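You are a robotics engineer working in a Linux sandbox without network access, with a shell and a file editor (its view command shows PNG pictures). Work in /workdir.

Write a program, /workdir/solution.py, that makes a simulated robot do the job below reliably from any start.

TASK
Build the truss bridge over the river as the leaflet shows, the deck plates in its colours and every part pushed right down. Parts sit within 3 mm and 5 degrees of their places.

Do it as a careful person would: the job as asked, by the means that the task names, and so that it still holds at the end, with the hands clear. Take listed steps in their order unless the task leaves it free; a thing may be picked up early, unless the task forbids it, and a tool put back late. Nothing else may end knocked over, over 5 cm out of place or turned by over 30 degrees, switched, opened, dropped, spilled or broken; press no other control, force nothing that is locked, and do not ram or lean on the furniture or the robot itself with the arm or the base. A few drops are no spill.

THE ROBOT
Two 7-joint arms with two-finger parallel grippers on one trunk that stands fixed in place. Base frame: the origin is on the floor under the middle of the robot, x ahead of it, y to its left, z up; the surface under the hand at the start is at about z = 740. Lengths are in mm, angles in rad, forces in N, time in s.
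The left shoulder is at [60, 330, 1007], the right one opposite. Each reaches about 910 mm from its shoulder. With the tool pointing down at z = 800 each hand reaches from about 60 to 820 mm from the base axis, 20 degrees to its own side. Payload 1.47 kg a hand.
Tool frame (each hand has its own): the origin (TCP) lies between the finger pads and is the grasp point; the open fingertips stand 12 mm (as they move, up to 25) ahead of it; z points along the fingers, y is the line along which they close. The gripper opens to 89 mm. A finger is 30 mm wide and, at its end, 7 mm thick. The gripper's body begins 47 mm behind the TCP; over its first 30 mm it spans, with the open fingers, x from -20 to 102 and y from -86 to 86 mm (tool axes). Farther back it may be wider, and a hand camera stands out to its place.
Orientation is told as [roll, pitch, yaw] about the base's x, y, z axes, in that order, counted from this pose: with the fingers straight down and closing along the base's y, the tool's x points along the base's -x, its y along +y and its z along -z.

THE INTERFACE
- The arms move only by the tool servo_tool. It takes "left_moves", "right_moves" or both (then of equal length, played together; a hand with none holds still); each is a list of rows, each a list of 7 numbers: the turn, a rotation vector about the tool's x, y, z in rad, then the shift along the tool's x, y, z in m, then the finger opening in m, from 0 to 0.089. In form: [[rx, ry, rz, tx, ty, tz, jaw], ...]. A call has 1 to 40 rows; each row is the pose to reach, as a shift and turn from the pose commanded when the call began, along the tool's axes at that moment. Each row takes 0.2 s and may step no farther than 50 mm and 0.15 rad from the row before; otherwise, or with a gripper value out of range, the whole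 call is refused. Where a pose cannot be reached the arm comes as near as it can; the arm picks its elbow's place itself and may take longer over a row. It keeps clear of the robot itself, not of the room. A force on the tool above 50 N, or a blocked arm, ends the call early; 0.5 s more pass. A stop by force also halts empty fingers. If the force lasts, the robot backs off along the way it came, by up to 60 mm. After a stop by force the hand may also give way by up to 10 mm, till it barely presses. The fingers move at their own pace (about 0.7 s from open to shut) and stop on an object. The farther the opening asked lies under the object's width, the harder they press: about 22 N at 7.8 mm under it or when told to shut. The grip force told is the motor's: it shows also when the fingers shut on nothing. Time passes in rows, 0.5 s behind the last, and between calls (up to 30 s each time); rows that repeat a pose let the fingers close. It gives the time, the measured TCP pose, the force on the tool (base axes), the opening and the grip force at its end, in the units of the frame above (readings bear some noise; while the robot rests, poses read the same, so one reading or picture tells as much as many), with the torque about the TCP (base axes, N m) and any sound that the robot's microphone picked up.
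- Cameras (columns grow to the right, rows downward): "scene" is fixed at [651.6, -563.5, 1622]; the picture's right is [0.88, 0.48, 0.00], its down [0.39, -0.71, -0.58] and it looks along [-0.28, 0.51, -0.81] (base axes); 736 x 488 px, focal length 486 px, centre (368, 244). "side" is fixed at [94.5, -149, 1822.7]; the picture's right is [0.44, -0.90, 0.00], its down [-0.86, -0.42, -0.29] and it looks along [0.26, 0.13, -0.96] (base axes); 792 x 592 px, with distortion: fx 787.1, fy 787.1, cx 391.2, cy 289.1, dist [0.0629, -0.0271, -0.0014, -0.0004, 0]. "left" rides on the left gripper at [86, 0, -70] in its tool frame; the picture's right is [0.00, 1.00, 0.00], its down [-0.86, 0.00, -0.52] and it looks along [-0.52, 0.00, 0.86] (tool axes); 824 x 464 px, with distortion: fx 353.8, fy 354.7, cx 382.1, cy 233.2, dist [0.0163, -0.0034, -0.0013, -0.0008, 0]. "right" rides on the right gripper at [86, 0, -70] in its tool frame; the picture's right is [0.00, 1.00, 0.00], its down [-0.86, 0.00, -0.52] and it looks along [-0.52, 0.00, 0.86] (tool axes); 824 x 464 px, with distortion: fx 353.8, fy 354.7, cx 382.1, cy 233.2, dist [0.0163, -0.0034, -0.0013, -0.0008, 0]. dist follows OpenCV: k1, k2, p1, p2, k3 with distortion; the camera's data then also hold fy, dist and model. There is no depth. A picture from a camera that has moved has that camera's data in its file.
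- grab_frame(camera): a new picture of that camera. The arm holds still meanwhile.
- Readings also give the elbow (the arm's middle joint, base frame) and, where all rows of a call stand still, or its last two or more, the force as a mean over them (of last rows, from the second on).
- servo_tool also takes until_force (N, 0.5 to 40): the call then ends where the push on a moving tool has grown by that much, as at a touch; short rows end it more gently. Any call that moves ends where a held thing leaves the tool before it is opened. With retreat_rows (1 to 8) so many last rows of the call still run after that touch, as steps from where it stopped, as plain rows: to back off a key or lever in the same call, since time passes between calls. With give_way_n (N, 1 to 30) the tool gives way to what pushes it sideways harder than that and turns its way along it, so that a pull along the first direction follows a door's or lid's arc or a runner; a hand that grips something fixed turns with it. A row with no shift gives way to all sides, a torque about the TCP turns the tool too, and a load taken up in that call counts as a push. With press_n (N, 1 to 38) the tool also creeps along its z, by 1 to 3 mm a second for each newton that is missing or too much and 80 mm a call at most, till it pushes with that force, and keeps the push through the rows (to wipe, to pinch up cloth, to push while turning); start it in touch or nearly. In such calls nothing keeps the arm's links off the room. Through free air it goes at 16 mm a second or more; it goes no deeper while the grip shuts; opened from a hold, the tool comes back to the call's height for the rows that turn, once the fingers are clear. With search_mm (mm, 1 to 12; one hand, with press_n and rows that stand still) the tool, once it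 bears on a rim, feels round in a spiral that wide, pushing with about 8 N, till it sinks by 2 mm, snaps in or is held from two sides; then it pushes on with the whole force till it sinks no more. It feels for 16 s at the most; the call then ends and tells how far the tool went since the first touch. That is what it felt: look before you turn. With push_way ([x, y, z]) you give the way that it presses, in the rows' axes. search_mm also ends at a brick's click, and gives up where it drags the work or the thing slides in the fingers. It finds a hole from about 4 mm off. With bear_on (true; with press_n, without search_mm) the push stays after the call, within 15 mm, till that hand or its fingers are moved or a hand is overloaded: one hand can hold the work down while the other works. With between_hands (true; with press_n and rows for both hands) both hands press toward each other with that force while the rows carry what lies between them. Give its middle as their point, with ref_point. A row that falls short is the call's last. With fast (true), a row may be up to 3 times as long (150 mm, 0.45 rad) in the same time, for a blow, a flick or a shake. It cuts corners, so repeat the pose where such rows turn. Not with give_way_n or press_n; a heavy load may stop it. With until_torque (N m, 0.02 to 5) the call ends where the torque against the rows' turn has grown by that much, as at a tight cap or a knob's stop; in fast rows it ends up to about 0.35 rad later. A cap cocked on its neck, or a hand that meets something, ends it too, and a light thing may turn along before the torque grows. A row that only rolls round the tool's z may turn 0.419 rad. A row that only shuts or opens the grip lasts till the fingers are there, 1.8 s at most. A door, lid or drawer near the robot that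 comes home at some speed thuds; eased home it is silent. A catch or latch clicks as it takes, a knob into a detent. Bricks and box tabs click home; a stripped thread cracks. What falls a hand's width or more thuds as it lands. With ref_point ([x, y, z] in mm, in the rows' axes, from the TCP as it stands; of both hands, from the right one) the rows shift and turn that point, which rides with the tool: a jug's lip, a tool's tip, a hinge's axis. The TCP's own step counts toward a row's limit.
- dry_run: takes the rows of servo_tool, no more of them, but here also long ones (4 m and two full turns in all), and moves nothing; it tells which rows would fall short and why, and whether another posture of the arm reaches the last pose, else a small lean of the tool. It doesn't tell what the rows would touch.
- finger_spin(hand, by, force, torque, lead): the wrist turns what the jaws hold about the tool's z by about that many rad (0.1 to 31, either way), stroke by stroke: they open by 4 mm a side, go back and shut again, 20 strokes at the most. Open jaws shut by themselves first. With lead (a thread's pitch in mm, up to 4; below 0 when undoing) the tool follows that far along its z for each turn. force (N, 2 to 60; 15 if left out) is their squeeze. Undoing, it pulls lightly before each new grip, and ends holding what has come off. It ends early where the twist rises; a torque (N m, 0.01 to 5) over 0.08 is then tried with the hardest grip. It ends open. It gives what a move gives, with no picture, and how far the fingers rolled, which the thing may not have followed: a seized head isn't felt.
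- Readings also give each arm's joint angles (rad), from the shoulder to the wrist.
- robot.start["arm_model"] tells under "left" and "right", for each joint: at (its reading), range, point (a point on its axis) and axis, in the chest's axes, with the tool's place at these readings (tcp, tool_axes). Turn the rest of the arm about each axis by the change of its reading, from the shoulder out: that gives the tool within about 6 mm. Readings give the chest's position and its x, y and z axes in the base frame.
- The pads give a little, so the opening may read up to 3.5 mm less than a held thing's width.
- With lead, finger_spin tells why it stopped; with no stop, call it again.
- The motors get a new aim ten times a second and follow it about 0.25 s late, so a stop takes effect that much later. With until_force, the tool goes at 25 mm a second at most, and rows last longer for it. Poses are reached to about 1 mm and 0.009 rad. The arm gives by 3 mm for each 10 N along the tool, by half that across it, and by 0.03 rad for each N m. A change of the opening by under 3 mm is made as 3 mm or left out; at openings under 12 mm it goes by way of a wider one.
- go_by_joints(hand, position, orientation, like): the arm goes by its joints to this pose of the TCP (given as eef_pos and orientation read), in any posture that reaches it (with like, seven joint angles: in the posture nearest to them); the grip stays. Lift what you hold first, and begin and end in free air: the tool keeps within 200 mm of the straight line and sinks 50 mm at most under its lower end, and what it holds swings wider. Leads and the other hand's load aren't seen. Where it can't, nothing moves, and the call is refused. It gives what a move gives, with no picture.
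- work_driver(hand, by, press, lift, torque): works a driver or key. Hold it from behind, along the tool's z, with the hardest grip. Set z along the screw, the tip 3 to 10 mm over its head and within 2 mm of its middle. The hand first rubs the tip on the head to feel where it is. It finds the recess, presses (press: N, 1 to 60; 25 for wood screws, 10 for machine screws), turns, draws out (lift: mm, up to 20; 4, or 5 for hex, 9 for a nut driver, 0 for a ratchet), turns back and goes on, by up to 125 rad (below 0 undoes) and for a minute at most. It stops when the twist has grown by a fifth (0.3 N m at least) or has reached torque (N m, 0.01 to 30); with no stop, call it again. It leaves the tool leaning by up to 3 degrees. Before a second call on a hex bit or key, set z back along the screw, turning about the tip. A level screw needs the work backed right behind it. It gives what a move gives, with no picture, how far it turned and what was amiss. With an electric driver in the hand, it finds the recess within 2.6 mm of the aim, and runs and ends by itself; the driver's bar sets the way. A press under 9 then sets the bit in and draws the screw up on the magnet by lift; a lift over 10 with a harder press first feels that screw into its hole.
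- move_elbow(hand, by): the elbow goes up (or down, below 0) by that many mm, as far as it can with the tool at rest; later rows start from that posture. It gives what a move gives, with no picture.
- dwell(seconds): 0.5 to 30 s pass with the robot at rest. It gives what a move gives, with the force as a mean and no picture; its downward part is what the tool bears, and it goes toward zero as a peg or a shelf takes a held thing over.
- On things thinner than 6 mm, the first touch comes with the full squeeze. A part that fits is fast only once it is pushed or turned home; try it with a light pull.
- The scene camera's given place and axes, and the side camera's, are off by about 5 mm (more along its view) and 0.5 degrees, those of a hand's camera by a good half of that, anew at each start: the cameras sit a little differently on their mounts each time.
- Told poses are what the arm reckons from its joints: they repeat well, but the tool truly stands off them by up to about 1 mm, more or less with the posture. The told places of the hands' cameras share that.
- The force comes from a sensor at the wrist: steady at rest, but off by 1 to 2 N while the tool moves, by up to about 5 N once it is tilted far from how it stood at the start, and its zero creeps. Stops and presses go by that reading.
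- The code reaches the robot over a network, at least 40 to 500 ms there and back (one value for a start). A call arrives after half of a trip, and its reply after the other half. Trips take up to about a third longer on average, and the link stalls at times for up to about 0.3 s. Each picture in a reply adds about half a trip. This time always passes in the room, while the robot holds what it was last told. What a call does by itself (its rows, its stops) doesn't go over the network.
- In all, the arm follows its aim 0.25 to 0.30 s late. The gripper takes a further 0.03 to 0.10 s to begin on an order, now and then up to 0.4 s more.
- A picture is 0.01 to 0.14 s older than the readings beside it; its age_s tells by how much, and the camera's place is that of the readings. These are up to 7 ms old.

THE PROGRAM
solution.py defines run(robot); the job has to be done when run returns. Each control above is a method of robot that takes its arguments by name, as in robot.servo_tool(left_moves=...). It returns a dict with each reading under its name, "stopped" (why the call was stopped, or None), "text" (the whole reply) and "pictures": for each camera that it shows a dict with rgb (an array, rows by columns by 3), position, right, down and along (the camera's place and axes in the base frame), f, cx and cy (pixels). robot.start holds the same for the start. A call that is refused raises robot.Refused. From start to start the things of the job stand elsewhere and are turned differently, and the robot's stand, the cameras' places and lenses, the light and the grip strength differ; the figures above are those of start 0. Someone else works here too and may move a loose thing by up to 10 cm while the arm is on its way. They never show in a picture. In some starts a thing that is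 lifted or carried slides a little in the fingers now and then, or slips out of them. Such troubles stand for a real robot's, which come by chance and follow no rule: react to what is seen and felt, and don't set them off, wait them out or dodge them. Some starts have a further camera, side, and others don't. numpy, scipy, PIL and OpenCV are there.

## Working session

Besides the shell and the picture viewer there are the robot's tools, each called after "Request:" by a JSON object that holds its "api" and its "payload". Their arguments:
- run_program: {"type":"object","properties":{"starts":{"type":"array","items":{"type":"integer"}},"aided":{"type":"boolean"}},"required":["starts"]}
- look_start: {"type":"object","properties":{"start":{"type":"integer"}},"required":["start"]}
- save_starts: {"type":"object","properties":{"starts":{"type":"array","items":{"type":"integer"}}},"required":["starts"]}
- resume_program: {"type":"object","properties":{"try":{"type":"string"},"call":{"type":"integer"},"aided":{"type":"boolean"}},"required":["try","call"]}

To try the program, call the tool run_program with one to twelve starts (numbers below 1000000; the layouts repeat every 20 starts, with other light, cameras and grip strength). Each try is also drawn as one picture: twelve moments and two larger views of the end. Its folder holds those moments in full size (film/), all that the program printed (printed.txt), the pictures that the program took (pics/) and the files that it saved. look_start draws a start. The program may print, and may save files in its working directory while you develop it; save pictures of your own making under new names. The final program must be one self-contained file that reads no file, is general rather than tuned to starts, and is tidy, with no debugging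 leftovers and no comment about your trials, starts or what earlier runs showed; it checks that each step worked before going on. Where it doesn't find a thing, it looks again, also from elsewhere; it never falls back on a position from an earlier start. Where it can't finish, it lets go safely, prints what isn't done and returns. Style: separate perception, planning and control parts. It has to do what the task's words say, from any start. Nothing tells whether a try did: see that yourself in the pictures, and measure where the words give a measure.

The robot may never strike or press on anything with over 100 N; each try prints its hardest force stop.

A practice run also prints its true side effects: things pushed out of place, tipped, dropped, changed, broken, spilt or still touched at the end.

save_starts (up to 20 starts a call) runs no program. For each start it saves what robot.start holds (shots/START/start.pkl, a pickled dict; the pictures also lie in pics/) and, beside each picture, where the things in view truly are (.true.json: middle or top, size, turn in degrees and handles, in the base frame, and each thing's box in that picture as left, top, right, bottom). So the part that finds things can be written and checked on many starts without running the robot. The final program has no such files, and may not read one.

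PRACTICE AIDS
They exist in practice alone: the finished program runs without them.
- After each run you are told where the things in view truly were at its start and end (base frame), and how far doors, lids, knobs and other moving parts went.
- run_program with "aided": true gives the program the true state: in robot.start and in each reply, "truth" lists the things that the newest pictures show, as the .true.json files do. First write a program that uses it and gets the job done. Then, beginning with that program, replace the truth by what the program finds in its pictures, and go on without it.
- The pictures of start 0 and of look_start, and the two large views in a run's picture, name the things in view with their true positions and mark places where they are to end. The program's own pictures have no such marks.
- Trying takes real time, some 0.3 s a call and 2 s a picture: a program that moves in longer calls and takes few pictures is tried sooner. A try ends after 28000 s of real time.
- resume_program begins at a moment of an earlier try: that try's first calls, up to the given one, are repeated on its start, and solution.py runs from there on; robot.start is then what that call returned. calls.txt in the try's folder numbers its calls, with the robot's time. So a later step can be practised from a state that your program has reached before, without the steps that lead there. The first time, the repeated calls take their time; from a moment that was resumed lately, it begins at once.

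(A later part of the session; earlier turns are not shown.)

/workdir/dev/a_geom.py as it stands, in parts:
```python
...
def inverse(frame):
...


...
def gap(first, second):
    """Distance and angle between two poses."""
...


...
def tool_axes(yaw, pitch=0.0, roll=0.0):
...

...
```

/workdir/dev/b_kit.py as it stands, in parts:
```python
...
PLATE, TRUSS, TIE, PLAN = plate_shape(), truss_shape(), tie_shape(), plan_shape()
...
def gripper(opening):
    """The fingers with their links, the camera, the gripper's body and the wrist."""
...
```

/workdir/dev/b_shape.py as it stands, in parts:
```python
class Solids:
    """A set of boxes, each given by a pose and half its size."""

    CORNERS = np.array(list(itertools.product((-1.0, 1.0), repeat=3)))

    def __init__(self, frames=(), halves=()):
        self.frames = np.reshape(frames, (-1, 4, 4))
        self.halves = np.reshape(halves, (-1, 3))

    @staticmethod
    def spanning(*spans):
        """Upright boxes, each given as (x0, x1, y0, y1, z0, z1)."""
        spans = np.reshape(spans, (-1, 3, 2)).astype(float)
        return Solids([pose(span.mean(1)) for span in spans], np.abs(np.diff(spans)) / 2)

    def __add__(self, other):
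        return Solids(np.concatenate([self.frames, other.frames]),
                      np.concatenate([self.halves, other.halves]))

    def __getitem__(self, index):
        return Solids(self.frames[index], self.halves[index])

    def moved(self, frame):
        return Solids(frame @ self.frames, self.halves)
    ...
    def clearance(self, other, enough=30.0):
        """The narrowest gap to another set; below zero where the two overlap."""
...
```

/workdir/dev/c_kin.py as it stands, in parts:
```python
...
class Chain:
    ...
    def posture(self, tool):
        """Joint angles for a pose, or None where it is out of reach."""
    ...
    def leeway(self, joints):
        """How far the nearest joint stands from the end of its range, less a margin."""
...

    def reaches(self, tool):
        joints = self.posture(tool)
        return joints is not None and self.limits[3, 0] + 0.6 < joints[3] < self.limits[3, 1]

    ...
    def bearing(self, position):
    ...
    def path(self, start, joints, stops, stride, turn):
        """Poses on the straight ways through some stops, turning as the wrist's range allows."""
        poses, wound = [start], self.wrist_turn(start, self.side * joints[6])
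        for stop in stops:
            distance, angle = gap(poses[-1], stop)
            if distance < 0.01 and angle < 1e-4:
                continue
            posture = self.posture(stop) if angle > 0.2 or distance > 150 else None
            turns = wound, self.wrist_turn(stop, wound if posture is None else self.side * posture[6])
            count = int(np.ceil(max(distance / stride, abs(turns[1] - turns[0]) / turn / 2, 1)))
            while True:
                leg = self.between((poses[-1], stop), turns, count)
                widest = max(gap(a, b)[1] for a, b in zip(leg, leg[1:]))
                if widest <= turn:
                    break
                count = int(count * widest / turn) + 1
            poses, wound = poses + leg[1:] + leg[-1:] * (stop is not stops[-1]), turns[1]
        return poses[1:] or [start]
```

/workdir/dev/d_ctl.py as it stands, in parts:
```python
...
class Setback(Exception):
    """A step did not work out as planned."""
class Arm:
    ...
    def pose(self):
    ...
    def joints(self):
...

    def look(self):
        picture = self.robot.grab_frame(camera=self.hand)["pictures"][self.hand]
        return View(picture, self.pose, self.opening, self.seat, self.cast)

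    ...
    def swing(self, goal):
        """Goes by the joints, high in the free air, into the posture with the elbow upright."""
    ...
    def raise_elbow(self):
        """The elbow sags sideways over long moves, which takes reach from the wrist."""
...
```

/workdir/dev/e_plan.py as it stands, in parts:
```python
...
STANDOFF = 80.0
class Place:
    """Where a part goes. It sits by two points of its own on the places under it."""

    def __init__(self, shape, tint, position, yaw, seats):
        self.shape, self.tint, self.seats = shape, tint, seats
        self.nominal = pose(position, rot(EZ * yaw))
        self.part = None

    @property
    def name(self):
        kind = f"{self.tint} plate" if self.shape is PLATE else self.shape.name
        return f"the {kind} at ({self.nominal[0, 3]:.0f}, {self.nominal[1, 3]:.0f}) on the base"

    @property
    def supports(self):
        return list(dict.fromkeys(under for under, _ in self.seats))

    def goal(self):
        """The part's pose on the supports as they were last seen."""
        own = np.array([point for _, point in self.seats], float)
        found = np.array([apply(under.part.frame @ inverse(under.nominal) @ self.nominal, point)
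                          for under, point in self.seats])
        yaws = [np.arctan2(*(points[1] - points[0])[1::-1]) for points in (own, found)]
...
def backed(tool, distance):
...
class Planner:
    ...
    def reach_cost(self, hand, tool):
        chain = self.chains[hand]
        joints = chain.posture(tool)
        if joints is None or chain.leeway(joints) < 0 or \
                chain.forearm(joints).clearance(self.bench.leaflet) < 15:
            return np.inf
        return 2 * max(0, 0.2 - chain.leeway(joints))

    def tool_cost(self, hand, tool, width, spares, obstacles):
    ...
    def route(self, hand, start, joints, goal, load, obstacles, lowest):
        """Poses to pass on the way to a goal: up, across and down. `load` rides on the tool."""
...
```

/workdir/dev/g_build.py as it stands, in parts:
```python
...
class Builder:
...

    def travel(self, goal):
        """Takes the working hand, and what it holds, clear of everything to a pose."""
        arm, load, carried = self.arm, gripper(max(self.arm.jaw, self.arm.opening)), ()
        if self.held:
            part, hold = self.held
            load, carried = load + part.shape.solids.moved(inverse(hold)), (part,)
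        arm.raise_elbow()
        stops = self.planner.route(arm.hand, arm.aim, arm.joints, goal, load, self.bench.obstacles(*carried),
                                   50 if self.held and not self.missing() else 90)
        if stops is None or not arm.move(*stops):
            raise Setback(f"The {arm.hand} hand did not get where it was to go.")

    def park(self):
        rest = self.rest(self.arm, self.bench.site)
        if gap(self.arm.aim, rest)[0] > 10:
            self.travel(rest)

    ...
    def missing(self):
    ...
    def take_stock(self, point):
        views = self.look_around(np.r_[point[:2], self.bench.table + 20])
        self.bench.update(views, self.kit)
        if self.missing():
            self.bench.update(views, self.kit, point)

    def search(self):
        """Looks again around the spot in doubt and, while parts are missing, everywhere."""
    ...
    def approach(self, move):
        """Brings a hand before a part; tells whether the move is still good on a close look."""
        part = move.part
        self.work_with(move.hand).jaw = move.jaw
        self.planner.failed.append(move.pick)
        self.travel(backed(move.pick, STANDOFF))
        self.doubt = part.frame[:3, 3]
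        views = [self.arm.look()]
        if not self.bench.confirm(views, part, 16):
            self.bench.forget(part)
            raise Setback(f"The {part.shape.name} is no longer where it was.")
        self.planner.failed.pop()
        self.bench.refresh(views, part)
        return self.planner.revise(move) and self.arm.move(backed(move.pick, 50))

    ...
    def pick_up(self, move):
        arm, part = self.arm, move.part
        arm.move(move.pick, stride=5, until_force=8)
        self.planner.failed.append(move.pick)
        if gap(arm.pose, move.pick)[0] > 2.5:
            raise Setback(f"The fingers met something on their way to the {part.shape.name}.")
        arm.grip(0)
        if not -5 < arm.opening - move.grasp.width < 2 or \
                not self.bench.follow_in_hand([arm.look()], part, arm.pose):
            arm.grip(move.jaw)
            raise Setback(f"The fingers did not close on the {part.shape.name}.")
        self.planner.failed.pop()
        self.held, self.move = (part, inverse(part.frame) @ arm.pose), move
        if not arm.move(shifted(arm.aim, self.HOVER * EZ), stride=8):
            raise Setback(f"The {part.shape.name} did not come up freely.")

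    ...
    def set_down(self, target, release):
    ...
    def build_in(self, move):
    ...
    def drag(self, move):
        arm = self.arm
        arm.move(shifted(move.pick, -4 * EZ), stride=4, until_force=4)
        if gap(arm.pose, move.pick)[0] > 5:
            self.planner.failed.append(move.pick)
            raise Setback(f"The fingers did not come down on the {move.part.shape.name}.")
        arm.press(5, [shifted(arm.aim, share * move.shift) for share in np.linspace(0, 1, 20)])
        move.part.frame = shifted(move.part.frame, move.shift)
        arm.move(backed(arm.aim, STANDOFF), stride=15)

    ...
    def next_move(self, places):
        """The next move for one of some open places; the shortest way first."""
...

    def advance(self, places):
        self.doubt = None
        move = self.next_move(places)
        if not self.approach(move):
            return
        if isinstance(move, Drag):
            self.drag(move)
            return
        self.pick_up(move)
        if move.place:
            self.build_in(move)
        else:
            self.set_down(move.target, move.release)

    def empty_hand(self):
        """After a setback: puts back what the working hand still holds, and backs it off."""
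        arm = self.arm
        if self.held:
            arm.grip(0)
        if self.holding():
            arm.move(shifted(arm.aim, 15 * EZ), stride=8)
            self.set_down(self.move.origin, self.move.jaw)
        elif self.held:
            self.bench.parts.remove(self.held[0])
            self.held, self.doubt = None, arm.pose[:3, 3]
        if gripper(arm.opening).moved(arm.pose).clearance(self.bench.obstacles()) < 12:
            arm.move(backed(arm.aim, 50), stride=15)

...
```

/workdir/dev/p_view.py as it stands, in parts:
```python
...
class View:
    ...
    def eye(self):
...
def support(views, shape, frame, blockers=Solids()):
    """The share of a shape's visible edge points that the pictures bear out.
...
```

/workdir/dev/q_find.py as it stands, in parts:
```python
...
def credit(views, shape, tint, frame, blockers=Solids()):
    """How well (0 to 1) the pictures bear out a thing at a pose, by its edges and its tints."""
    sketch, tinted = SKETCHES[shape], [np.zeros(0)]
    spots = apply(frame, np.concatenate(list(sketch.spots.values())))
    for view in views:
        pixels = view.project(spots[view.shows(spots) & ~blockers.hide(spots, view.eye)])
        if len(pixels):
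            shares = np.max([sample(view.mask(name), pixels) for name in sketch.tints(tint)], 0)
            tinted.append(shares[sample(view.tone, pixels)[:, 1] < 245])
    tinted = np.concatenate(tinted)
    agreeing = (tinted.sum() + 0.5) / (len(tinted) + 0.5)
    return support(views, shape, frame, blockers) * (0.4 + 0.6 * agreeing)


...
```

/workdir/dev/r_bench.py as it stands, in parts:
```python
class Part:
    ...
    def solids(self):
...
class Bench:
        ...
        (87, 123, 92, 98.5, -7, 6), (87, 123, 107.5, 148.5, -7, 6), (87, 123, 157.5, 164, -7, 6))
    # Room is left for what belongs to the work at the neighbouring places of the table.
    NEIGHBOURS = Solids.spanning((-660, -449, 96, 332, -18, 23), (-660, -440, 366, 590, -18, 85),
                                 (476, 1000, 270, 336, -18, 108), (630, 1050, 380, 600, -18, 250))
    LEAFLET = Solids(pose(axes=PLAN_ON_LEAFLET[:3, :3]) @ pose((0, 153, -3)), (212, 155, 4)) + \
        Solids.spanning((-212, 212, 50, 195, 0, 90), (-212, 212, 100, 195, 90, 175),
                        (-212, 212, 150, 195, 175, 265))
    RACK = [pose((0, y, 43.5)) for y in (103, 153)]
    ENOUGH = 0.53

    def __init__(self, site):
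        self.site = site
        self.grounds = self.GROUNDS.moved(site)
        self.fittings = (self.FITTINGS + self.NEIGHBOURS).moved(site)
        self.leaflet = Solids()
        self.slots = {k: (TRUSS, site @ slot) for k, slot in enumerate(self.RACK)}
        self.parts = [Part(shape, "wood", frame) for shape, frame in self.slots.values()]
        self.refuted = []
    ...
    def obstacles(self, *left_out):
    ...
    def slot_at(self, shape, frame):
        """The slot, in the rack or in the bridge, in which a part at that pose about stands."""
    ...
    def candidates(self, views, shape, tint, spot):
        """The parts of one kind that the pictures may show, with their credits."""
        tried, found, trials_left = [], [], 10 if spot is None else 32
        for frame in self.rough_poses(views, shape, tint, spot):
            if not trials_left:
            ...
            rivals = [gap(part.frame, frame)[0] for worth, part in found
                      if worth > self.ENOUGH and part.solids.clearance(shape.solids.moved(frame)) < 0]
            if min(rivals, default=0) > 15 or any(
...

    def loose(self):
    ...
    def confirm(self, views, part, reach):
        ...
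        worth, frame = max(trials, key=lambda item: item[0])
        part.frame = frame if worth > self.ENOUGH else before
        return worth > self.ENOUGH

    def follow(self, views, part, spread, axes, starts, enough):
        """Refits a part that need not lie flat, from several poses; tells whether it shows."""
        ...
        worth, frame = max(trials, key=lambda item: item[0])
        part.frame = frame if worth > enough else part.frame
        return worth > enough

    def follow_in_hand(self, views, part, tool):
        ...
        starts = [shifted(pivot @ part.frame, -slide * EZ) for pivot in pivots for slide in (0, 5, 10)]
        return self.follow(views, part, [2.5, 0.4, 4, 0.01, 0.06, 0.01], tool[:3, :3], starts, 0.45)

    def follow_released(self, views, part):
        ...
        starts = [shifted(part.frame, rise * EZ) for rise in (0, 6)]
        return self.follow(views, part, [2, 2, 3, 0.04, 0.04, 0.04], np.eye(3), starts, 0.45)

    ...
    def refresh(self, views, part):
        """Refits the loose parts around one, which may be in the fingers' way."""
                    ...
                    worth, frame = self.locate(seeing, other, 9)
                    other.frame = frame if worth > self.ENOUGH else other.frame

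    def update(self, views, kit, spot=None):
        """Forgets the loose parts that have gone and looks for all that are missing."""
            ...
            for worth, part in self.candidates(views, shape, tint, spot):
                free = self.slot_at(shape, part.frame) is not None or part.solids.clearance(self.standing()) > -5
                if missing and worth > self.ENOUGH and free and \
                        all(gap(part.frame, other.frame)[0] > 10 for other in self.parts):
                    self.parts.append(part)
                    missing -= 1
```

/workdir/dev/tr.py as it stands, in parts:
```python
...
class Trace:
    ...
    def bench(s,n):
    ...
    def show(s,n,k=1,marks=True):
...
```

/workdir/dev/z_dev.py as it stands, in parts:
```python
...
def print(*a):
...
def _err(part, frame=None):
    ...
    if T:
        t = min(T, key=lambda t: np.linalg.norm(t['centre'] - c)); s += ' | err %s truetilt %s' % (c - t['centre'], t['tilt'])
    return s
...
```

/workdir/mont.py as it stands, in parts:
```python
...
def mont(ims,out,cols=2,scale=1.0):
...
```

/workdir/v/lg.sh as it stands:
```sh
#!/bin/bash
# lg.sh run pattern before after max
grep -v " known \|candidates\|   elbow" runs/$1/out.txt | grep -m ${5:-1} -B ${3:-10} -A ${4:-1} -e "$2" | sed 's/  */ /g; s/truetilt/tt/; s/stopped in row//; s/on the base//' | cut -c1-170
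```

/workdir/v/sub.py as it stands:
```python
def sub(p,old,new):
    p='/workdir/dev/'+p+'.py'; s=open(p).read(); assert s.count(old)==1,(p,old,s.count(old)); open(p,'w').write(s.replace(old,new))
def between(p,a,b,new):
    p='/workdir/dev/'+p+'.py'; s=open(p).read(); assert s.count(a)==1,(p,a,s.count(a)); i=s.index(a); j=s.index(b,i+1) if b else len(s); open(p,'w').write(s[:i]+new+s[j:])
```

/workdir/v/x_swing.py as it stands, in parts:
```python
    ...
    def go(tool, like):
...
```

```bash
cd /workdir && export OMP_NUM_THREADS=1 OPENBLAS_NUM_THREADS=1; cat > v/ed4.py <<'EOF'
import sys; sys.path.insert(0,'v')
from sub import *
sub('c_kin','''            posture = self.posture(stop) if angle > 0.2 or distance > 150 else None
''','''            posture = self.posture(stop) if angle > 0.2 or distance > 150 and angle > 1e-4 else None
''')
sub('c_kin','''    def reaches(self, tool):
''','''    @staticmethod
    def wrist_bend(joints):
        """How far the wrist is from being straight or bent backward, where it is apt to flip."""
        return np.hypot(max(0, joints[5] * np.cos(joints[4])), joints[5] * np.sin(joints[4]))

    def reaches(self, tool):
''')
sub('e_plan','''        return 2 * max(0, 0.2 - chain.leeway(joints))
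''','''        return 2 * max(0, 0.2 - chain.leeway(joints)) + 3 * max(0, 0.35 - chain.wrist_bend(joints))
''')
sub('d_ctl','''    def look(self):
''','''    @property
    def tangled(self):
        """Whether the wrist has flipped over or is about to."""
        return self.joints[5] < 0.15 or abs(self.joints[4]) > 2.2

    def look(self):
''')
between('g_build','    def travel(self, goal):','    def park(self):','''    def steer(self, goal):
        """Takes the working hand and its load clear of everything to a pose; tells whether it arrived."""
        arm, load, carried = self.arm, gripper(max(self.arm.jaw, self.arm.opening)), ()
        if self.held:
            part, hold = self.held
            load, carried = load + part.shape.solids.moved(inverse(hold)), (part,)
        arm.raise_elbow()
        stops = self.planner.route(arm.hand, arm.aim, arm.joints, goal, load, self.bench.obstacles(*carried),
                                   50 if self.held and not self.missing() else 90)
        return stops is not None and arm.move(*stops)

    def untangle(self):
        """Takes the hand high up, where the arm can swing back into its upright posture."""
        arm = self.arm
        high = np.array([430, arm.side * np.clip(arm.side * arm.aim[1, 3], 50, 450), 1060])
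        self.steer(pose(high, arm.aim[:3, :3]))
        arm.swing(pose(high, tool_axes(arm.chain.bearing(high) + np.pi)))

    def travel(self, goal):
        def settled():
            return self.held or not self.arm.tangled

        if not (settled() and self.steer(goal) and settled()):
            self.untangle()
            if not self.steer(goal):
                raise Setback(f"The {self.arm.hand} hand did not get where it was to go.")

''')
sub('g_build','''        self.planner.failed.append(move.pick)
        self.travel(backed(move.pick, STANDOFF))
''','''        self.travel(backed(move.pick, STANDOFF))
''')
sub('g_build','''        self.planner.failed.pop()
        self.bench.refresh(views, part)
''','''        self.bench.refresh(views, part)
''')
sub('g_build','''        self.planner.failed.append(move.pick)
        if gap(arm.pose, move.pick)[0] > 2.5:''','''        if gap(arm.pose, move.pick)[0] > 2.5:''')
sub('g_build','''        self.planner.failed.pop()
        self.held, self.move =''','''        self.held, self.move =''')
sub('g_build','''            self.planner.failed.append(move.pick)
            raise Setback(f"The fingers did not come down''','''            raise Setback(f"The fingers did not come down''')
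between('g_build','    def advance(self, places):','    def empty_hand(self):','''    def advance(self, places):
        """Makes the next move. Its pick counts as failed, and is shunned, unless it gets through."""
        self.doubt = None
        move = self.next_move(places)
        self.planner.failed.append(move.pick)
        if not self.approach(move):
            return
        if isinstance(move, Drag):
            self.drag(move)
        elif move.place:
            self.pick_up(move)
            self.build_in(move)
        else:
            self.pick_up(move)
            self.set_down(move.target, move.release)
        self.planner.failed.pop()

''')
sub('g_build','''        if self.missing():
            self.bench.update(views, self.kit, point)''','''        if views and self.missing():
            self.bench.update(views, self.kit, point)''')
EOF
python v/ed4.py; grep -n "failed" dev/g_build.py dev/e_plan.py; v/lg.sh 017_start307 "No part" 14 0 1; v/lg.sh 017_start308 "did not close" 16 22 1
```

```text
dev/g_build.py:321:        """Makes the next move. Its pick counts as failed, and is shunned, unless it gets through."""
dev/g_build.py:324:        self.planner.failed.append(move.pick)
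dev/g_build.py:335:        self.planner.failed.pop()
dev/e_plan.py:169:        self.failed = []
dev/e_plan.py:204:        cost += 2 * sum(gap(tool, other)[0] < 10 and gap(tool, other)[1] < 0.2 for other in self.failed)
 271.7 #120 confirm True 0.73 wood truss at [473.7 10.6 798.2] tilt 0.0 | err [0.7 0.6 0.2] tt 0
 271.7 #120 confirm True 0.71 wood truss at [523.4 10.6 798.2] tilt 0.0 | err [0.4 0.6 0.2] tt 0
 271.7 #120 confirm True 0.82 blue plate at [393.7 344.5 756.2] tilt 0.0 | err [-1.3 -0.5 0.2] tt 0
 271.7 #120 confirm True 0.78 red plate at [ 487. -432.9 745.2] tilt 0.0 | err [3. 0.1 0.2] tt 0
 271.7 #120 confirm True 0.80 wood tie at [ 349.3 -227. 759.2] tilt 0.0 | err [1.3 0. 0.2] tt 0
 271.7 #120 confirm True 0.78 wood tie at [387.1 298.7 759.2] tilt 0.0 | err [-0.9 -0.3 0.2] tt 0
 271.7 #120 confirm True 0.77 wood tie at [340.3 227.3 759.2] tilt 0.0 | err [-0.7 -0.7 0.2] tt 0
 271.7 #120 confirm True 0.74 wood truss at [473.7 10.6 798.2] tilt 0.0 | err [0.7 0.6 0.2] tt 0
 271.7 #120 confirm True 0.72 wood truss at [523.4 10.6 798.2] tilt 0.0 | err [0.4 0.6 0.2] tt 0
 271.7 #120 confirm True 0.82 blue plate at [393.7 344.4 756.2] tilt 0.0 | err [-1.3 -0.6 0.2] tt 0
 271.7 #120 confirm True 0.78 red plate at [ 487. -432.9 745.2] tilt 0.0 | err [3. 0.1 0.2] tt 0
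 271.7 #120 confirm True 0.81 wood tie at [ 349.3 -227. 759.2] tilt 0.0 | err [1.3 0. 0.2] tt 0
 271.7 #120 confirm True 0.78 wood tie at [387.1 298.7 759.2] tilt 0.0 | err [-0.9 -0.3 0.2] tt 0
 271.7 #120 confirm True 0.76 wood tie at [340.3 227.3 759.2] tilt 0.0 | err [-0.7 -0.7 0.2] tt 0
 271.7 #120 PRINT No part can be brought to the girder at (0, 0) .
 721.8 #354 confirm True 0.63 wood truss at [573.5 -40.4 798.4] tilt 0.0 | err [ 0.5 -0.4 0.4] tt 0
 727.4 #358 follow True 0.70 wood truss at [573.2 -40.4 798.2] tilt 0.5 | err [ 0.2 -0.4 0.2] tt 0
 729.8 #359 picked 6.0 27.0 to [389.2 -39.6 842.9]
 733.4 #361 follow True 0.70 wood truss at [388.6 -39.9 869.8] tilt 0.5 | err [0.6 0.1 0.8] tt 1
 733.4 #361 seated wood pier at [420. 64.8 785.4] tilt 0.0 | err [-1. -1.2 0.4] tt 0
 733.4 #361 seated wood pier at [ 420.6 -144.5 785.4] tilt 0.0 | err [-0.4 -0.5 0.4] tt 0
 738.6 #363 lowered 0.1 F [-0.1, -0.1, 0.9] off [0.6 0.2 0.1] [ 0.1 0.1 -0.2]
 740.0 #364 pressed {} [0.4 0.1 0. ] F [-1.6, -2.0, 10.5]
 740.0 #365 follow True 0.70 wood truss at [390.4 -38.5 839.8] tilt 1.0 | err [1.4 0.5 0.8] tt 1
 740.0 #365 seats True [[1.7, 1.7, 2.3], [0.6, 1.8, -1.5]]
 747.0 #371 follow True 0.62 wood truss at [389.4 -39.8 840. ] tilt 0.2 | err [ 0.4 -0.8 1. ] tt 0
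 747.0 #371 seats True [[0.5, -0.1, 0.7], [-0.0, -0.1, 0.4]]
 747.0 #371 seated wood truss at [389.4 -39.9 839.8] tilt 0.1 | err [ 0.4 -0.9 0.8] tt 0
 747.0 #371 Move right wood truss at [471.6 -36.8 794.3] tilt 23.0 | err [ 0.6 -0.8 1.3] tt 26 pick [485.2 -57.2 812.1] [-0.35, 0.37, -0.86] jaw 21 None
 756.8 #373 confirm True 0.51 wood truss at [471.3 -36.9 793.3] tilt 25.6 | err [ 0.3 -0.9 0.3] tt 26
 763.4 #377 follow False 0.40 wood truss at [471.3 -36.9 793.3] tilt 25.6 | err [ 0.3 -1.9 -0.7] tt 26
 767.0 #378 PRINT The fingers did not close on the truss.
 782.6 #385 confirm True 0.75 wood tie at [507.3 164.5 759.4] tilt 0.0 | err [ 1.3 -0.5 0.4] tt 0
 782.6 #385 confirm True 0.72 wood tie at [333.8 158.4 759.4] tilt 0.0 | err [ 2.8 -2.6 0.4] tt 0
 782.6 #385 confirm True 0.57 wood truss at [471.4 -35.4 793.5] tilt 25.0 | err [ 0.4 -0.4 0.5] tt 25
 782.6 #385 Move left wood truss at [471.4 -35.4 793.5] tilt 25.0 | err [ 0.4 -0.4 0.5] tt 25 pick [484.6 -15.2 811.8] [-0.32, -0.37, -0.87] jaw 21 None
 801.7 #389 confirm False 0.51 wood truss at [471.4 -35.4 793.5] tilt 25.0 | err [ 0.4 -0.4 0.5] tt 25
 801.7 #389 PRINT The truss is no longer where it was.
 818.8 #396 confirm True 0.74 wood tie at [507.4 164.6 759.4] tilt 0.0 | err [ 1.4 -0.4 0.4] tt 0
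 818.8 #396 confirm True 0.72 wood tie at [333.5 159.1 759.4] tilt 0.0 | err [ 2.5 -1.9 0.4] tt 0
 818.8 #396 confirm True 0.74 wood tie at [507.4 164.6 759.4] tilt 0.0 | err [ 1.4 -0.4 0.4] tt 0
 818.8 #396 confirm True 0.72 wood tie at [333.5 159.2 759.4] tilt 0.0 | err [ 2.5 -1.8 0.4] tt 0
 818.8 #396 Move right wood truss at [471.5 -35.3 793.7] tilt 25.0 | err [ 0.5 -0.3 0.7] tt 25 pick [484.7 8.3 811.9] [-0.32, 0.37, -0.87] jaw 21 None
 851.9 #398 confirm False 0.51 wood truss at [471.5 -35.3 793.7] tilt 25.0 | err [ 0.5 -0.3 0.7] tt 25
 851.9 #398 PRINT The truss is no longer where it was.
 865.8 #404 confirm True 0.74 wood tie at [507.3 163.8 759.4] tilt 0.0 | err [ 1.3 -1.2 0.4] tt 0
 865.8 #404 confirm True 0.72 wood tie at [334.6 158.4 759.4] tilt 0.0 | err [ 3.6 -2.6 0.4] tt 0
 865.8 #404 confirm True 0.74 wood tie at [507.3 163.8 759.4] tilt 0.0 | err [ 1.3 -1.2 0.4] tt 0
 865.8 #404 confirm True 0.72 wood tie at [334.6 158.3 759.4] tilt 0.0 | err [ 3.6 -2.7 0.4] tt 0
 911.4 #411 confirm True 0.73 wood tie at [507.5 164.1 759.4] tilt 0.0 | err [ 1.5 -0.9 0.4] tt 0
 911.4 #411 confirm True 0.73 wood tie at [332.3 160.1 759.4] tilt 0.0 | err [ 1.3 -0.9 0.4] tt 0
 911.4 #411 confirm True 0.72 wood tie at [507.5 164.1 759.4] tilt 0.0 | err [ 1.5 -0.9 0.4] tt 0
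 911.4 #411 confirm True 0.73 wood tie at [332.3 160.1 759.4] tilt 0.0 | err [ 1.3 -0.9 0.4] tt 0
 959.3 #418 confirm True 0.65 wood tie at [505.9 165.2 759.4] tilt 0.0 | err [-0.1 0.2 0.4] tt 0
```

```bash
cd /workdir && export OMP_NUM_THREADS=1 OPENBLAS_NUM_THREADS=1; grep "candidates girder\|DROP\|STOP" runs/017_start307/out.txt | cut -c1-250 | head -8; python - <<'EOF'
import sys; sys.path.insert(0,'dev')
from tr import *
T=Trace('017_start307'); print([n for n in T.states if 105<n<135])
N=[n for n in T.states if 111<n<135][:3]
U=Trace('017_start308')
mont([T.show(n,0.8,False) for n in N]+[U.show(n,0.8,True) for n in (373,377,389)],'/workdir/v/a.png',2)
EOF
```

```text
  89.0 #43   candidates girder wood False 3s [('0.67', [269.0, 10.0, 756.0]), ('0.51', [270.0, 14.0, 763.0]), ('0.00', [506.0, 50.0, 756.0])]
 240.2 #108 DROP girder 25 of 26
 246.8 #109    STOP INJECTED: the held thing left the tool; the commanded pose is now the measured one
 271.7 #120   candidates girder wood False 5s [('0.26', [306.0, -32.0, 771.0]), ('0.21', [272.0, -105.0, 765.0]), ('0.18', [369.0, 9.0, 810.0]), ('0.16', [272.0, -96.0, 762.0]), ('0.16', [280.0, -86.0, 765.0]), ('0.15', [307.0, -43.0, 768.0])]
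 271.7 #120   candidates girder wood True 18s [('0.89', [329.0, 10.0, 790.0]), ('0.18', [369.0, 9.0, 810.0]), ('0.00', [332.0, 18.0, 770.0])]
 321.1 #129   candidates girder wood False 1s [('0.16', [370.0, 9.0, 810.0])]
 321.1 #129   candidates girder wood True 23s [('0.23', [230.0, 59.0, 773.0]), ('0.23', [230.0, 12.0, 773.0]), ('0.23', [230.0, -35.0, 773.0]), ('0.23', [230.0, 75.0, 773.0]), ('0.23', [230.0, -54.0, 773.0]), ('0.22', [230.0, -46.0, 773.0])]
 368.1 #136   candidates girder wood False 1s [('0.19', [369.0, 8.0, 810.0])]
[107, 114, 117, 120, 123, 126, 129, 132, 134]
```

View /workdir/v/a.png

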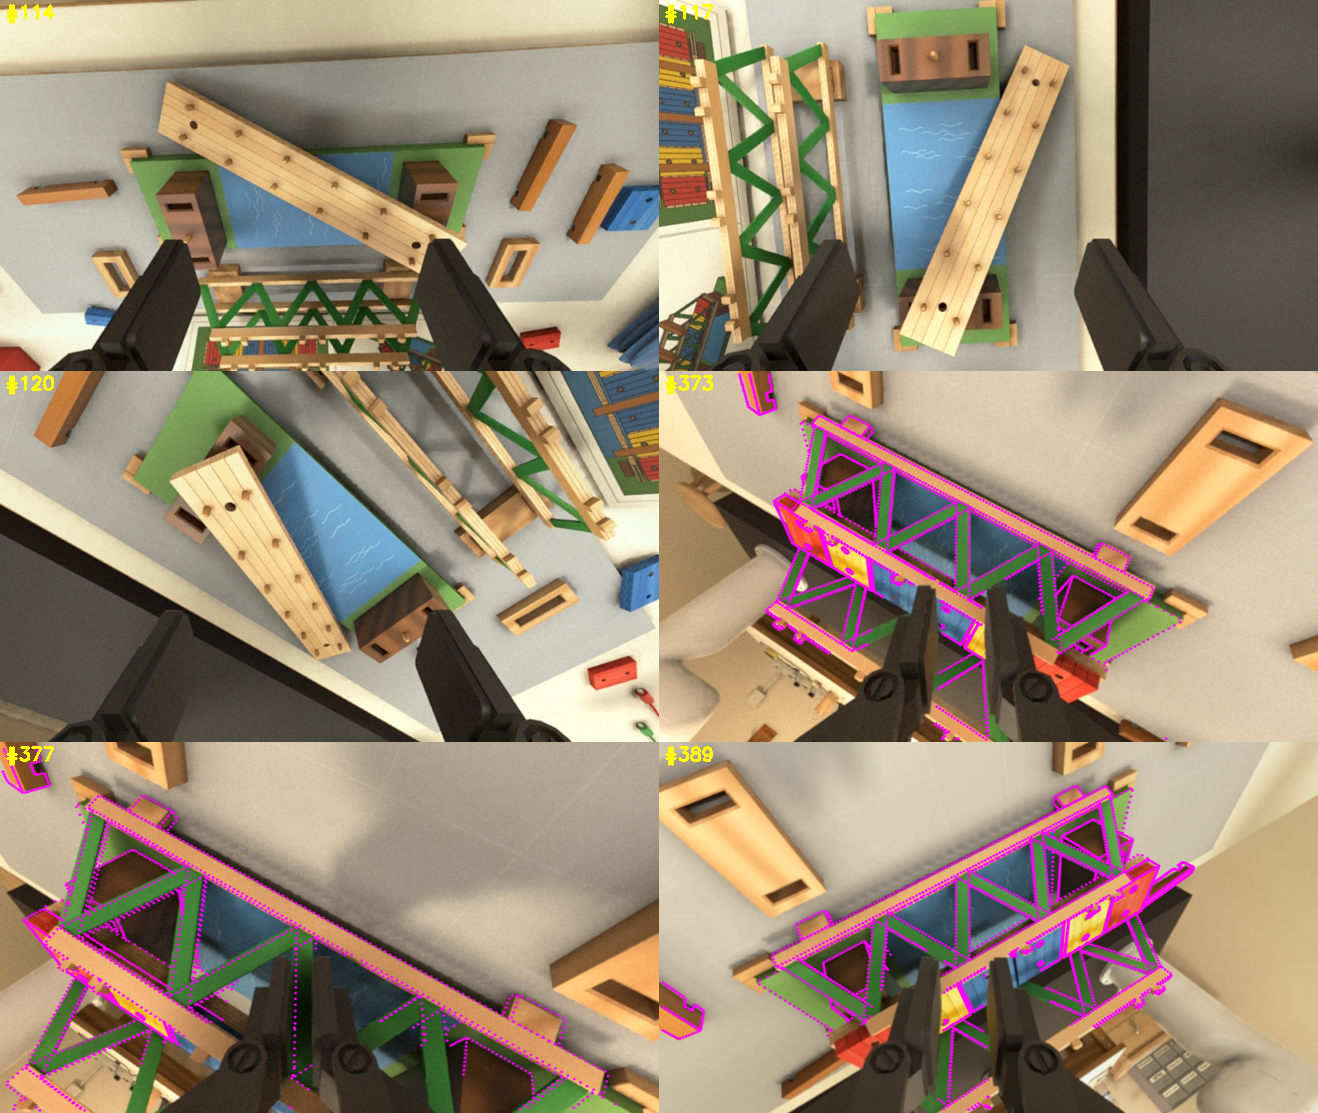

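```bash
cd /workdir && export OMP_NUM_THREADS=1 OPENBLAS_NUM_THREADS=1; cat > v/cr.py <<'EOF'
import re,glob,numpy as np,collections
D=collections.defaultdict(list)
for f in glob.glob('runs/01[2-7]_*/out.txt'):
    if '013_start210' in f: continue
    for l in open(f):
        m=re.search(r'(confirm|follow) (True|False) ([\d.]+) \w+ (\w+) at .* err \[(.*?)\]',l)
        if m:
            e=np.linalg.norm([float(x) for x in m.group(5).split()]); D[m.group(1),m.group(4),'good' if e<7 else 'bad'].append((float(m.group(3)),f[5:17],l.split()[1],round(e)))
for k in sorted(D):
    v=sorted(D[k]); a=[x[0] for x in v]
    print(k,len(v),'pct',np.percentile(a,[1,5,50,95,99]).round(2),(v[:5] if k[2]=='good' else v[::-1][:5]))
EOF
python v/cr.py | sed "s/_start/_/g; s/'//g"; grep -h "candidates truss" runs/01[4-7]*/out.txt | cut -c1-200 | awk 'NR%3==0' | head -30
```

```text
(confirm, girder, bad) 11 pct [0.3  0.54 0.86 0.89 0.89] [(0.89, 017_307, #189, 7), (0.89, 017_307, #189, 7), (0.88, 017_307, #181, 8), (0.88, 017_307, #181, 8), (0.86, 017_307, #231, 8)]
(confirm, girder, good) 99 pct [0.71 0.73 0.83 0.87 0.88] [(0.63, 017_308, #49, 1), (0.71, 017_311, #80, 0), (0.72, 017_311, #146, 0), (0.73, 012_125, #85, 1), (0.73, 017_319, #189, 1)]
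(confirm, pier, bad) 5 pct [0.04 0.04 0.17 0.32 0.34] [(0.35, 012_113, #96, 18), (0.18, 012_113, #57, 27), (0.17, 017_315, #120, 51), (0.06, 017_319, #73, 98), (0.04, 017_311, #80, 55)]
(confirm, pier, good) 153 pct [0.59 0.62 0.74 0.85 0.87] [(0.57, 017_315, #99, 1), (0.58, 012_126, #118, 3), (0.59, 012_113, #137, 3), (0.59, 012_126, #52, 4), (0.59, 013_218, #46, 0)]
(confirm, plate, bad) 1 pct [0.03 0.03 0.03 0.03 0.03] [(0.03, 013_200, #182, 70)]
(confirm, plate, good) 530 pct [0.51 0.56 0.81 0.9  0.91] [(0.42, 013_208, #165, 0), (0.48, 017_319, #728, 1), (0.5, 017_319, #497, 1), (0.5, 017_319, #530, 1), (0.5, 017_319, #530, 3)]
(confirm, tie, bad) 14 pct [0.01 0.01 0.08 0.59 0.63] [(0.64, 013_208, #474, 311), (0.57, 013_208, #454, 303), (0.35, 012_126, #401, 280), (0.15, 013_212, #177, 11), (0.09, 013_208, #515, 118)]
(confirm, tie, good) 553 pct [0.54 0.62 0.76 0.86 0.87] [(0.34, 013_213, #226, 1), (0.5, 012_114, #319, 4), (0.52, 017_319, #299, 1), (0.52, 017_319, #662, 1), (0.53, 017_319, #365, 2)]
(confirm, truss, bad) 2 pct [0.19 0.19 0.2  0.2  0.2 ] [(0.2, 013_201, #359, 59), (0.19, 014_201, #2, 50)]
(confirm, truss, good) 216 pct [0.51 0.58 0.69 0.78 0.79] [(0.49, 017_311, #332, 1), (0.49, 017_311, #351, 4), (0.51, 017_308, #373, 1), (0.51, 017_308, #389, 1), (0.51, 017_308, #398, 1)]
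(follow, girder, good) 168 pct [0.67 0.72 0.82 0.87 0.88] [(0.61, 017_311, #164, 1), (0.66, 017_311, #154, 1), (0.67, 012_114, #110, 5), (0.69, 012_125, #89, 1), (0.69, 017_316, #106, 1)]
(follow, pier, bad) 3 pct [0.07 0.08 0.21 0.74 0.79] [(0.8, 012_126, #63, 8), (0.21, 012_113, #89, 23), (0.07, 017_315, #113, 35)]
(follow, pier, good) 321 pct [0.6  0.65 0.77 0.85 0.86] [(0.56, 012_119, #72, 1), (0.57, 012_126, #137, 1), (0.58, 017_315, #105, 1), (0.6, 017_311, #63, 1), (0.62, 013_201, #82, 1)]
(follow, plate, good) 779 pct [0.59 0.66 0.77 0.86 0.89] [(0.49, 013_205, #196, 6), (0.52, 012_125, #206, 2), (0.55, 013_217, #171, 2), (0.55, 013_218, #165, 1), (0.55, 017_308, #228, 2)]
(follow, tie, good) 413 pct [0.53 0.6  0.78 0.86 0.88] [(0.39, 017_316, #445, 2), (0.51, 012_121, #341, 2), (0.51, 017_316, #466, 1), (0.53, 013_203, #421, 0), (0.53, 013_204, #345, 2)]
(follow, truss, bad) 2 pct [0.59 0.6  0.66 0.71 0.72] [(0.72, 012_113, #325, 8), (0.59, 013_217, #234, 8)]
(follow, truss, good) 289 pct [0.51 0.59 0.73 0.81 0.83] [(0.4, 017_308, #377, 2), (0.44, 014_201, #20, 4), (0.47, 015_201, #6, 2), (0.52, 017_311, #355, 3), (0.54, 017_311, #349, 1)]
 597.7 #8   candidates truss wood True 23s [('0.73', [430.0, 66.0, 790.0]), ('0.65', [429.0, 98.0, 790.0]), ('0.61', [429.0, 130.0, 790.0]), ('0.38', [430.0, 80.0, 789.0]), ('0.36', [429.0, 112.0, 790
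 745.1 #350   candidates truss wood True 45s [('0.63', [469.0, -44.0, 813.0]), ('0.63', [469.0, -44.0, 813.0]), ('0.47', [469.0, -54.0, 813.0]), ('0.46', [469.0, -33.0, 813.0]), ('0.45', [469.0, -11.0
 818.8 #396   candidates truss wood False 5s [('0.23', [449.0, -40.0, 843.0]), ('0.18', [573.0, -42.0, 802.0]), ('0.15', [524.0, -40.0, 802.0]), ('0.14', [451.0, -73.0, 847.0]), ('0.12', [451.0, -9.0,
 865.8 #404   candidates truss wood True 54s [('0.48', [470.0, -36.0, 797.0]), ('0.48', [470.0, -36.0, 797.0]), ('0.48', [470.0, -36.0, 797.0]), ('0.44', [470.0, -68.0, 797.0]), ('0.44', [470.0, -68.0
 959.3 #418   candidates truss wood False 0s []
1003.0 #425   candidates truss wood True 1s []
1067.9 #441   candidates truss wood False 0s []
1099.8 #448   candidates truss wood True 25s [('0.53', [470.0, -35.0, 797.0]), ('0.53', [470.0, -68.0, 797.0]), ('0.53', [470.0, -35.0, 797.0]), ('0.52', [470.0, -99.0, 797.0]), ('0.51', [470.0, -67.0
1192.6 #464   candidates truss wood False 0s []
1216.7 #472   candidates truss wood True 31s [('0.03', [416.0, -201.0, 806.0]), ('0.00', [383.0, -197.0, 808.0]), ('-0.01', [501.0, -182.0, 764.0]), ('-0.02', [332.0, -209.0, 764.0]), ('-0.02', [469.0
1297.0 #487   candidates truss wood False 5s [('0.28', [451.0, -40.0, 843.0]), ('0.18', [573.0, -41.0, 802.0]), ('0.17', [451.0, -71.0, 844.0]), ('0.16', [523.0, -41.0, 802.0]), ('0.10', [574.0, -7.0,
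1345.3 #495   candidates truss wood True 36s [('0.01', [371.0, 120.0, 768.0]), ('0.00', [437.0, 133.0, 801.0]), ('0.00', [485.0, 131.0, 754.0]), ('-0.03', [455.0, 132.0, 754.0]), ('-0.04', [421.0, 132
1437.4 #511   candidates truss wood False 0s []
1484.3 #519   candidates truss wood True 1s [('-0.19', [574.0, -44.0, 802.0]), ('-0.22', [573.0, -75.0, 794.0]), ('-0.31', [574.0, -9.0, 794.0])]
 498.9 #269   candidates truss wood False 14s [('0.31', [474.0, -40.0, 802.0]), ('0.23', [471.0, -8.0, 794.0]), ('0.21', [472.0, -73.0, 794.0]), ('0.17', [340.0, -39.0, 843.0]), ('0.12', [441.0, 30.0,
```

```bash
cd /workdir && export OMP_NUM_THREADS=1 OPENBLAS_NUM_THREADS=1; cat > v/ed5.py <<'EOF'
import sys; sys.path.insert(0,'v')
from sub import *
sub('r_bench','''    ENOUGH = 0.53
''','''    # The credit needed to take a part for found, to go on believing in it, and to follow it.
    FOUND, STILL_THERE, FOLLOWED = 0.53, 0.45, 0.38
''')
sub('r_bench','if worth > self.ENOUGH and part.solids.clearance(shape','if worth > self.FOUND and part.solids.clearance(shape')
sub('r_bench','''        part.frame = frame if worth > self.ENOUGH else before
        return worth > self.ENOUGH
''','''        part.frame = frame if worth > self.STILL_THERE else before
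        return worth > self.STILL_THERE
''')
sub('r_bench','def follow(self, views, part, spread, axes, starts, enough):','def follow(self, views, part, spread, axes, starts):')
sub('r_bench','''        part.frame = frame if worth > enough else part.frame
        return worth > enough
''','''        part.frame = frame if worth > self.FOLLOWED else part.frame
        return worth > self.FOLLOWED
''')
sub('r_bench','tool[:3, :3], starts, 0.45)','tool[:3, :3], starts)')
sub('r_bench','np.eye(3), starts, 0.45)','np.eye(3), starts)')
sub('r_bench','other.frame = frame if worth > self.ENOUGH else other.frame','other.frame = frame if worth > self.FOUND else other.frame')
between('r_bench','                free = self.slot_at(shape, part.frame) is not None or','                    self.parts.append(part)','''                if missing and worth > self.FOUND and \\
                        all(gap(part.frame, other.frame)[0] > 10 for other in self.parts) and \\
                        all(part.solids.clearance(other.solids) > -5 for other in self.loose()):
''')
sub('q_find','''    return support(views, shape, frame, blockers) * (0.4 + 0.6 * agreeing)
''','''    # A truss's dark struts show less clearly than other edges, but nothing else looks like them.
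    return support(views, shape, frame, blockers) * (0.4 + 0.6 * agreeing) * (1.15 if shape is TRUSS else 1)
''')
EOF
python v/ed5.py; grep -n ENOUGH dev/*.py v/k*.py; python v/fin.py 017 | cut -c1-330; grep -v "known\|candidates\|elbow" runs/017_start310/out.txt | sed -n '1,64p' | sed 's/  */ /g; s/truetilt/tt/' | cut -c1-130
```

```text
017_start303 base [(103, [1, 0, 0]), (119, [-1, 1, 0]), (202, [0, 1, 0]), (369, [0, -1, 0]), (376, [0, 0, 0])] pi0,0 0,0 gi0,0 pl1,0 1,0 0,0 1,0 1,0 0,0 tr0,0 0,-1 ti0,0 -1,0 0,0
017_start305 base [(119, [0, -1, 0]), (140, [0, 0, 0]), (167, [0, -1, 0]), (186, [0, 0, 0]), (252, [0, -1, 0]), (291, [1, -1, 0]), (309, [1, 1, 0])] pi1,1 1,1 gi1,1 pl1,1 2,1 1,1 1,1 1,1 1,1 tr1,0 1,0 ti1,0 1,0 0,0
017_start306 base [(75, [-1, 0, 0]), (79, [0, 0, 0]), (151, [0, 1, 0]), (263, [1, 1, 0]), (477, [1, 0, 0])] pi1,0 0,0 gi1,1 pl2,1 1,1 1,1 1,1 1,1 1,1 tr1,0 1,1 ti1,1 1,0 1,0
017_start307 base [] pi0,0 -1,0 giNone plNone,None,None,None,None,None trNone,None tiNone,None,None
017_start308 base [(147, [1, 0, 0]), (263, [0, 0, 0]), (287, [1, 0, 0]), (365, [0, 0, 0])] pi0,1 0,1 gi0,1 pl1,2 1,2 1,1 0,1 0,2 0,2 tr0,1,None tiNone,None,None
017_start309 base [(97, [-1, -1, 0]), (287, [-1, 1, 0]), (289, [-1, 0, 0])] pi-1,0 0,0 gi0,-1 pl0,0 0,0 0,0 1,0 1,-1 1,-1 tr0,0 0,-1 ti0,-1 0,-1 0,-1
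017_start310 base [(157, [1, 0, 0])] pi1,0 1,0 gi2,1 pl3,1 3,1 2,1 3,1 3,1 2,1 tr1,0 1,0 ti2,0 1,0 2,0
017_start311 base [(61, [1, 0, 0])] pi1,-1 1,-1 gi2,-1 pl2,-1 2,-1 2,-1 2,-2 2,-2 3,-2 tr1,0 2,-1 tiNone,None,1,-1
017_start314 base [(84, [0, 1, 0]), (88, [0, 0, 0]), (149, [1, 0, 0]), (359, [1, 1, 0]), (376, [1, 0, 0]), (445, [1, -1, 0]), (447, [1, 1, 0])] pi1,1 1,1 gi2,2 pl2,2 2,2 2,2 2,2 2,2 2,2 tr1,1 1,1 ti2,2 1,1 2,1
017_start315 base [(68, [0, 1, 0]), (73, [-1, 1, 0])] piNone,-1,1 giNone plNone,None,None,None,None,None trNone,None tiNone,None,None
017_start316 base [(292, [1, 0, 0]), (327, [0, -1, 0]), (329, [0, 0, 0]), (334, [1, -1, 0])] pi0,0 1,0 gi1,-1 pl0,0 1,-1 1,0 1,-1 1,-1 1,-1 tr1,0 1,0 ti0,0 1,0 1,0
017_start319 base [(138, [-1, 0, 0]), (164, [0, 1, 0])] pi0,1 -1,1 giNone plNone,None,None,None,None,None trNone,None tiNone,None,None
 24.1 #10 felt 758.3 (seen 761.4)
 37.9 #19 support 0.76
 37.9 #19 cal left [370. -89.9 758.3] [ 85.6 3.5 -70. ] [ 9. -14.]
 60.4 #29 felt 758.1 (seen 761.4)
 74.4 #38 support 0.77
 74.4 #38 cal right [370. -90. 758.1] [ 84.8 -0.7 -65.3] [ 9. -12.]
 86.7 #43 leaflet ['red', 'yellow', 'blue', 'blue', 'yellow', 'red'] [ 650.4 -106. 872.3]
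 86.7 #43 confirm True 0.73 wood truss at [473.1 -89.1 798.2] tilt 0.0 | err [0.1 0.9 0.2] tt 0
 86.7 #43 confirm True 0.77 wood truss at [523.2 -88.9 798.2] tilt 0.0 | err [0.2 1.1 0.2] tt 0
 86.7 #43 Move left wood pier at [548.3 204.7 780.2] tilt 0.0 | err [0.3 0.7 0.2] tt 0 pick [548.3 204.7 805.9] [0.0, -0.0, -1.0] 
 114.2 #45 confirm True 0.80 wood pier at [547.9 204.4 780.2] tilt 0.0 | err [-0.1 0.4 0.2] tt 0
 120.5 #49 follow True 0.76 wood pier at [547.4 204.8 780.2] tilt 0.3 | err [0.4 0.8 0.2] tt 0
 123.2 #50 picked 31.9 27.8 to [369.6 15.1 785.2]
 127.0 #52 follow True 0.78 wood pier at [369. 15.3 814.2] tilt 0.1 | err [1. 0.3 0.2] tt 0
 127.0 #52 seated None base at [370.6 -89.9 758.4] tilt 0.0 | err [0.6 0.1 0.4] tt 0
 132.2 #54 lowered -0.1 F [-0.3, 0.2, 0.5] off [ 0.2 0. -0.1] [ 0.1 -0.2 -0.2]
 133.6 #55 pressed {} [ 0.1 -0.2 -0.1] F [-2.0, 3.1, 10.9]
 133.6 #56 follow True 0.76 wood pier at [370.6 15. 785.2] tilt 0.2 | err [0.6 0. 0.2] tt 0
 133.6 #56 seats True [[0.5, -0.1, -0.3], [0.5, -0.1, -0.2]]
 141.2 #62 follow True 0.74 wood pier at [370.4 14.6 785.8] tilt 0.3 | err [ 0.4 -0.4 0.8] tt 0
 141.2 #62 seats True [[0.3, -0.5, 0.3], [0.3, -0.6, 0.5]]
 141.2 #62 seated wood pier at [370.4 14.6 785.7] tilt 0.0 | err [ 0.4 -0.4 0.7] tt 0
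 141.2 #62 Move right wood pier at [ 522.6 -512.6 769.2] tilt 0.0 | err [0.6 0.4 0.2] tt 0 pick [ 522.6 -512.6 794.9] [0.0, -0.0, 
 153.1 #66 confirm True 0.87 wood pier at [ 522.9 -512.7 769.2] tilt 0.0 | err [0.9 0.3 0.2] tt 0
 159.2 #70 follow True 0.79 wood pier at [ 522.9 -512. 768.6] tilt 0.1 | err [ 0.9 -0. -0.4] tt 0
 161.7 #71 picked 31.9 27.9 to [ 371. -194.9 785.5]
 167.2 #73 follow True 0.84 wood pier at [ 370.1 -194.5 816.1] tilt 0.4 | err [-0.9 0.5 0.1] tt 0
 167.2 #73 seated None base at [369.2 -89.7 758.4] tilt 0.0 | err [-0.8 0.3 0.4] tt 0
 172.3 #75 lowered -0.3 F [-0.5, -0.2, -0.1] off [-0.5 0.4 -0.3] [-0. 0.3 0.1]
 173.6 #76 pressed {} [ 0.5 0.1 -0.2] F [-2.2, -0.4, 9.1]
 173.6 #77 follow True 0.82 wood pier at [ 369.7 -194.2 785. ] tilt 0.1 | err [-0.3 0.8 0. ] tt 0
 173.6 #77 seats True [[-0.1, 0.5, -0.4], [-0.1, 0.5, -0.5]]
 181.0 #83 follow True 0.71 wood pier at [ 369.5 -194.7 784.7] tilt 0.3 | err [-0.5 0.3 -0.3] tt 0
 181.0 #83 seats True [[-0.2, -0.2, -0.8], [-0.2, -0.1, -0.7]]
 181.0 #83 seated wood pier at [ 369.5 -194.7 784.7] tilt 0.0 | err [-0.5 0.3 -0.3] tt 0
 181.0 #83 Move right wood girder at [268.8 -89.7 760.2] tilt 0.0 | err [-0.2 0.3 0.2] tt 0 pick [268.8 -89.7 776.2] [-0.0, 0.0, -
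 185.6 #85 confirm True 0.81 wood girder at [269.7 -90.3 760.2] tilt 0.0 | err [ 0.7 -0.3 0.2] tt 0
 192.5 #89 follow True 0.85 wood girder at [269.3 -89.6 760.1] tilt 0.2 | err [0.3 0.4 0.1] tt 0
 195.1 #90 picked 46.0 28.0 to [370. -90. 810.2]
 204.1 #94 follow True 0.87 wood girder at [369.5 -89.3 844.9] tilt 0.1 | err [-0.5 -0.3 -0.1] tt 0
 204.1 #94 seated wood pier at [370.4 14.8 785.2] tilt 0.0 | err [ 0.4 -0.2 0.2] tt 0
 204.1 #94 seated wood pier at [ 370.5 -194.8 785.2] tilt 0.0 | err [0.5 0.2 0.2] tt 0
 209.7 #96 lowered 0.1 F [-0.6, -0.6, 0.4] off [-0. 0.3 0.1] [-0. 0.1 0.3]
 211.0 #97 pressed {} [ 0.3 0.2 -0.1] F [-2.5, -4.3, 10.4]
 211.0 #98 follow True 0.88 wood girder at [370.7 -89.5 814.3] tilt 0.3 | err [-0.3 -0.5 0.3] tt 0
 211.0 #98 seats True [[-0.2, 0.4, -0.4], [0.8, 0.5, 0.5]]
 219.5 #104 follow True 0.85 wood girder at [370.9 -89. 814.2] tilt 0.3 | err [-0.1 -0. 0.2] tt 0
 219.5 #104 seats True [[-0.1, 0.9, -0.3], [0.9, 0.9, 0.2]]
 219.5 #104 seated wood girder at [370.8 -89. 814.3] tilt 0.1 | err [-0.2 -0. 0.3] tt 0
 219.5 #104 Move left blue plate at [367.9 248. 756.2] tilt 0.0 | err [-0.1 0. 0.2] tt 0 pick [366.6 255.4 776.6] [0.0, 0.0, -1.0]
 230.7 #108 confirm True 0.79 blue plate at [368.3 248.3 756.2] tilt 0.0 | err [0.3 0.3 0.2] tt 0
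 236.6 #112 follow True 0.78 blue plate at [369. 247.3 755.3] tilt 0.9 | err [-0. -0.7 -0.7] tt 0
 238.9 #113 picked 42.0 27.5 to [370.7 -67. 820.2]
 245.7 #116 follow True 0.87 blue plate at [371.9 -67.3 849.6] tilt 4.3 | err [-1.1 -0.3 -0.4] tt 4
 245.7 #116 seated wood girder at [371.2 -89.1 814.6] tilt 0.0 | err [ 0.2 -0.1 0.6] tt 0
 251.1 #118 lowered -1.0 F [-0.6, -0.5, 1.0] off [-0.2 -0.5 -1. ] [-0.1 -0.1 0. ]
 252.5 #119 pressed {} [ 0.2 -0.3 0. ] F [-5.0, 2.8, 11.0]
 252.5 #120 follow True 0.83 blue plate at [371.7 -67.9 820.1] tilt 0.4 | err [-0.3 0.1 0.1] tt 0
 252.5 #120 seats True [[0.6, -0.8, -0.6], [0.6, -0.8, -0.4]]
 259.8 #126 follow True 0.81 blue plate at [371.9 -68.1 819.8] tilt 0.4 | err [-0.1 -0.1 -0.2] tt 0
 259.8 #126 seats True [[0.8, -0.9, -0.8], [0.8, -0.9, -0.7]]
 259.8 #126 seated blue plate at [371.9 -68.1 819.8] tilt 0.0 | err [-0.1 -0.1 -0.2] tt 0
 259.8 #126 Move right blue plate at [ 474.9 -417.5 756.2] tilt 0.0 | err [0.9 0.5 0.2] tt 0 pick [ 474.9 -417.5 775.6] [-0.0, 0.0
 271.0 #130 confirm True 0.86 blue plate at [ 474.1 -417.4 756.2] tilt 0.0 | err [0.1 0.6 0.2] tt 0
```

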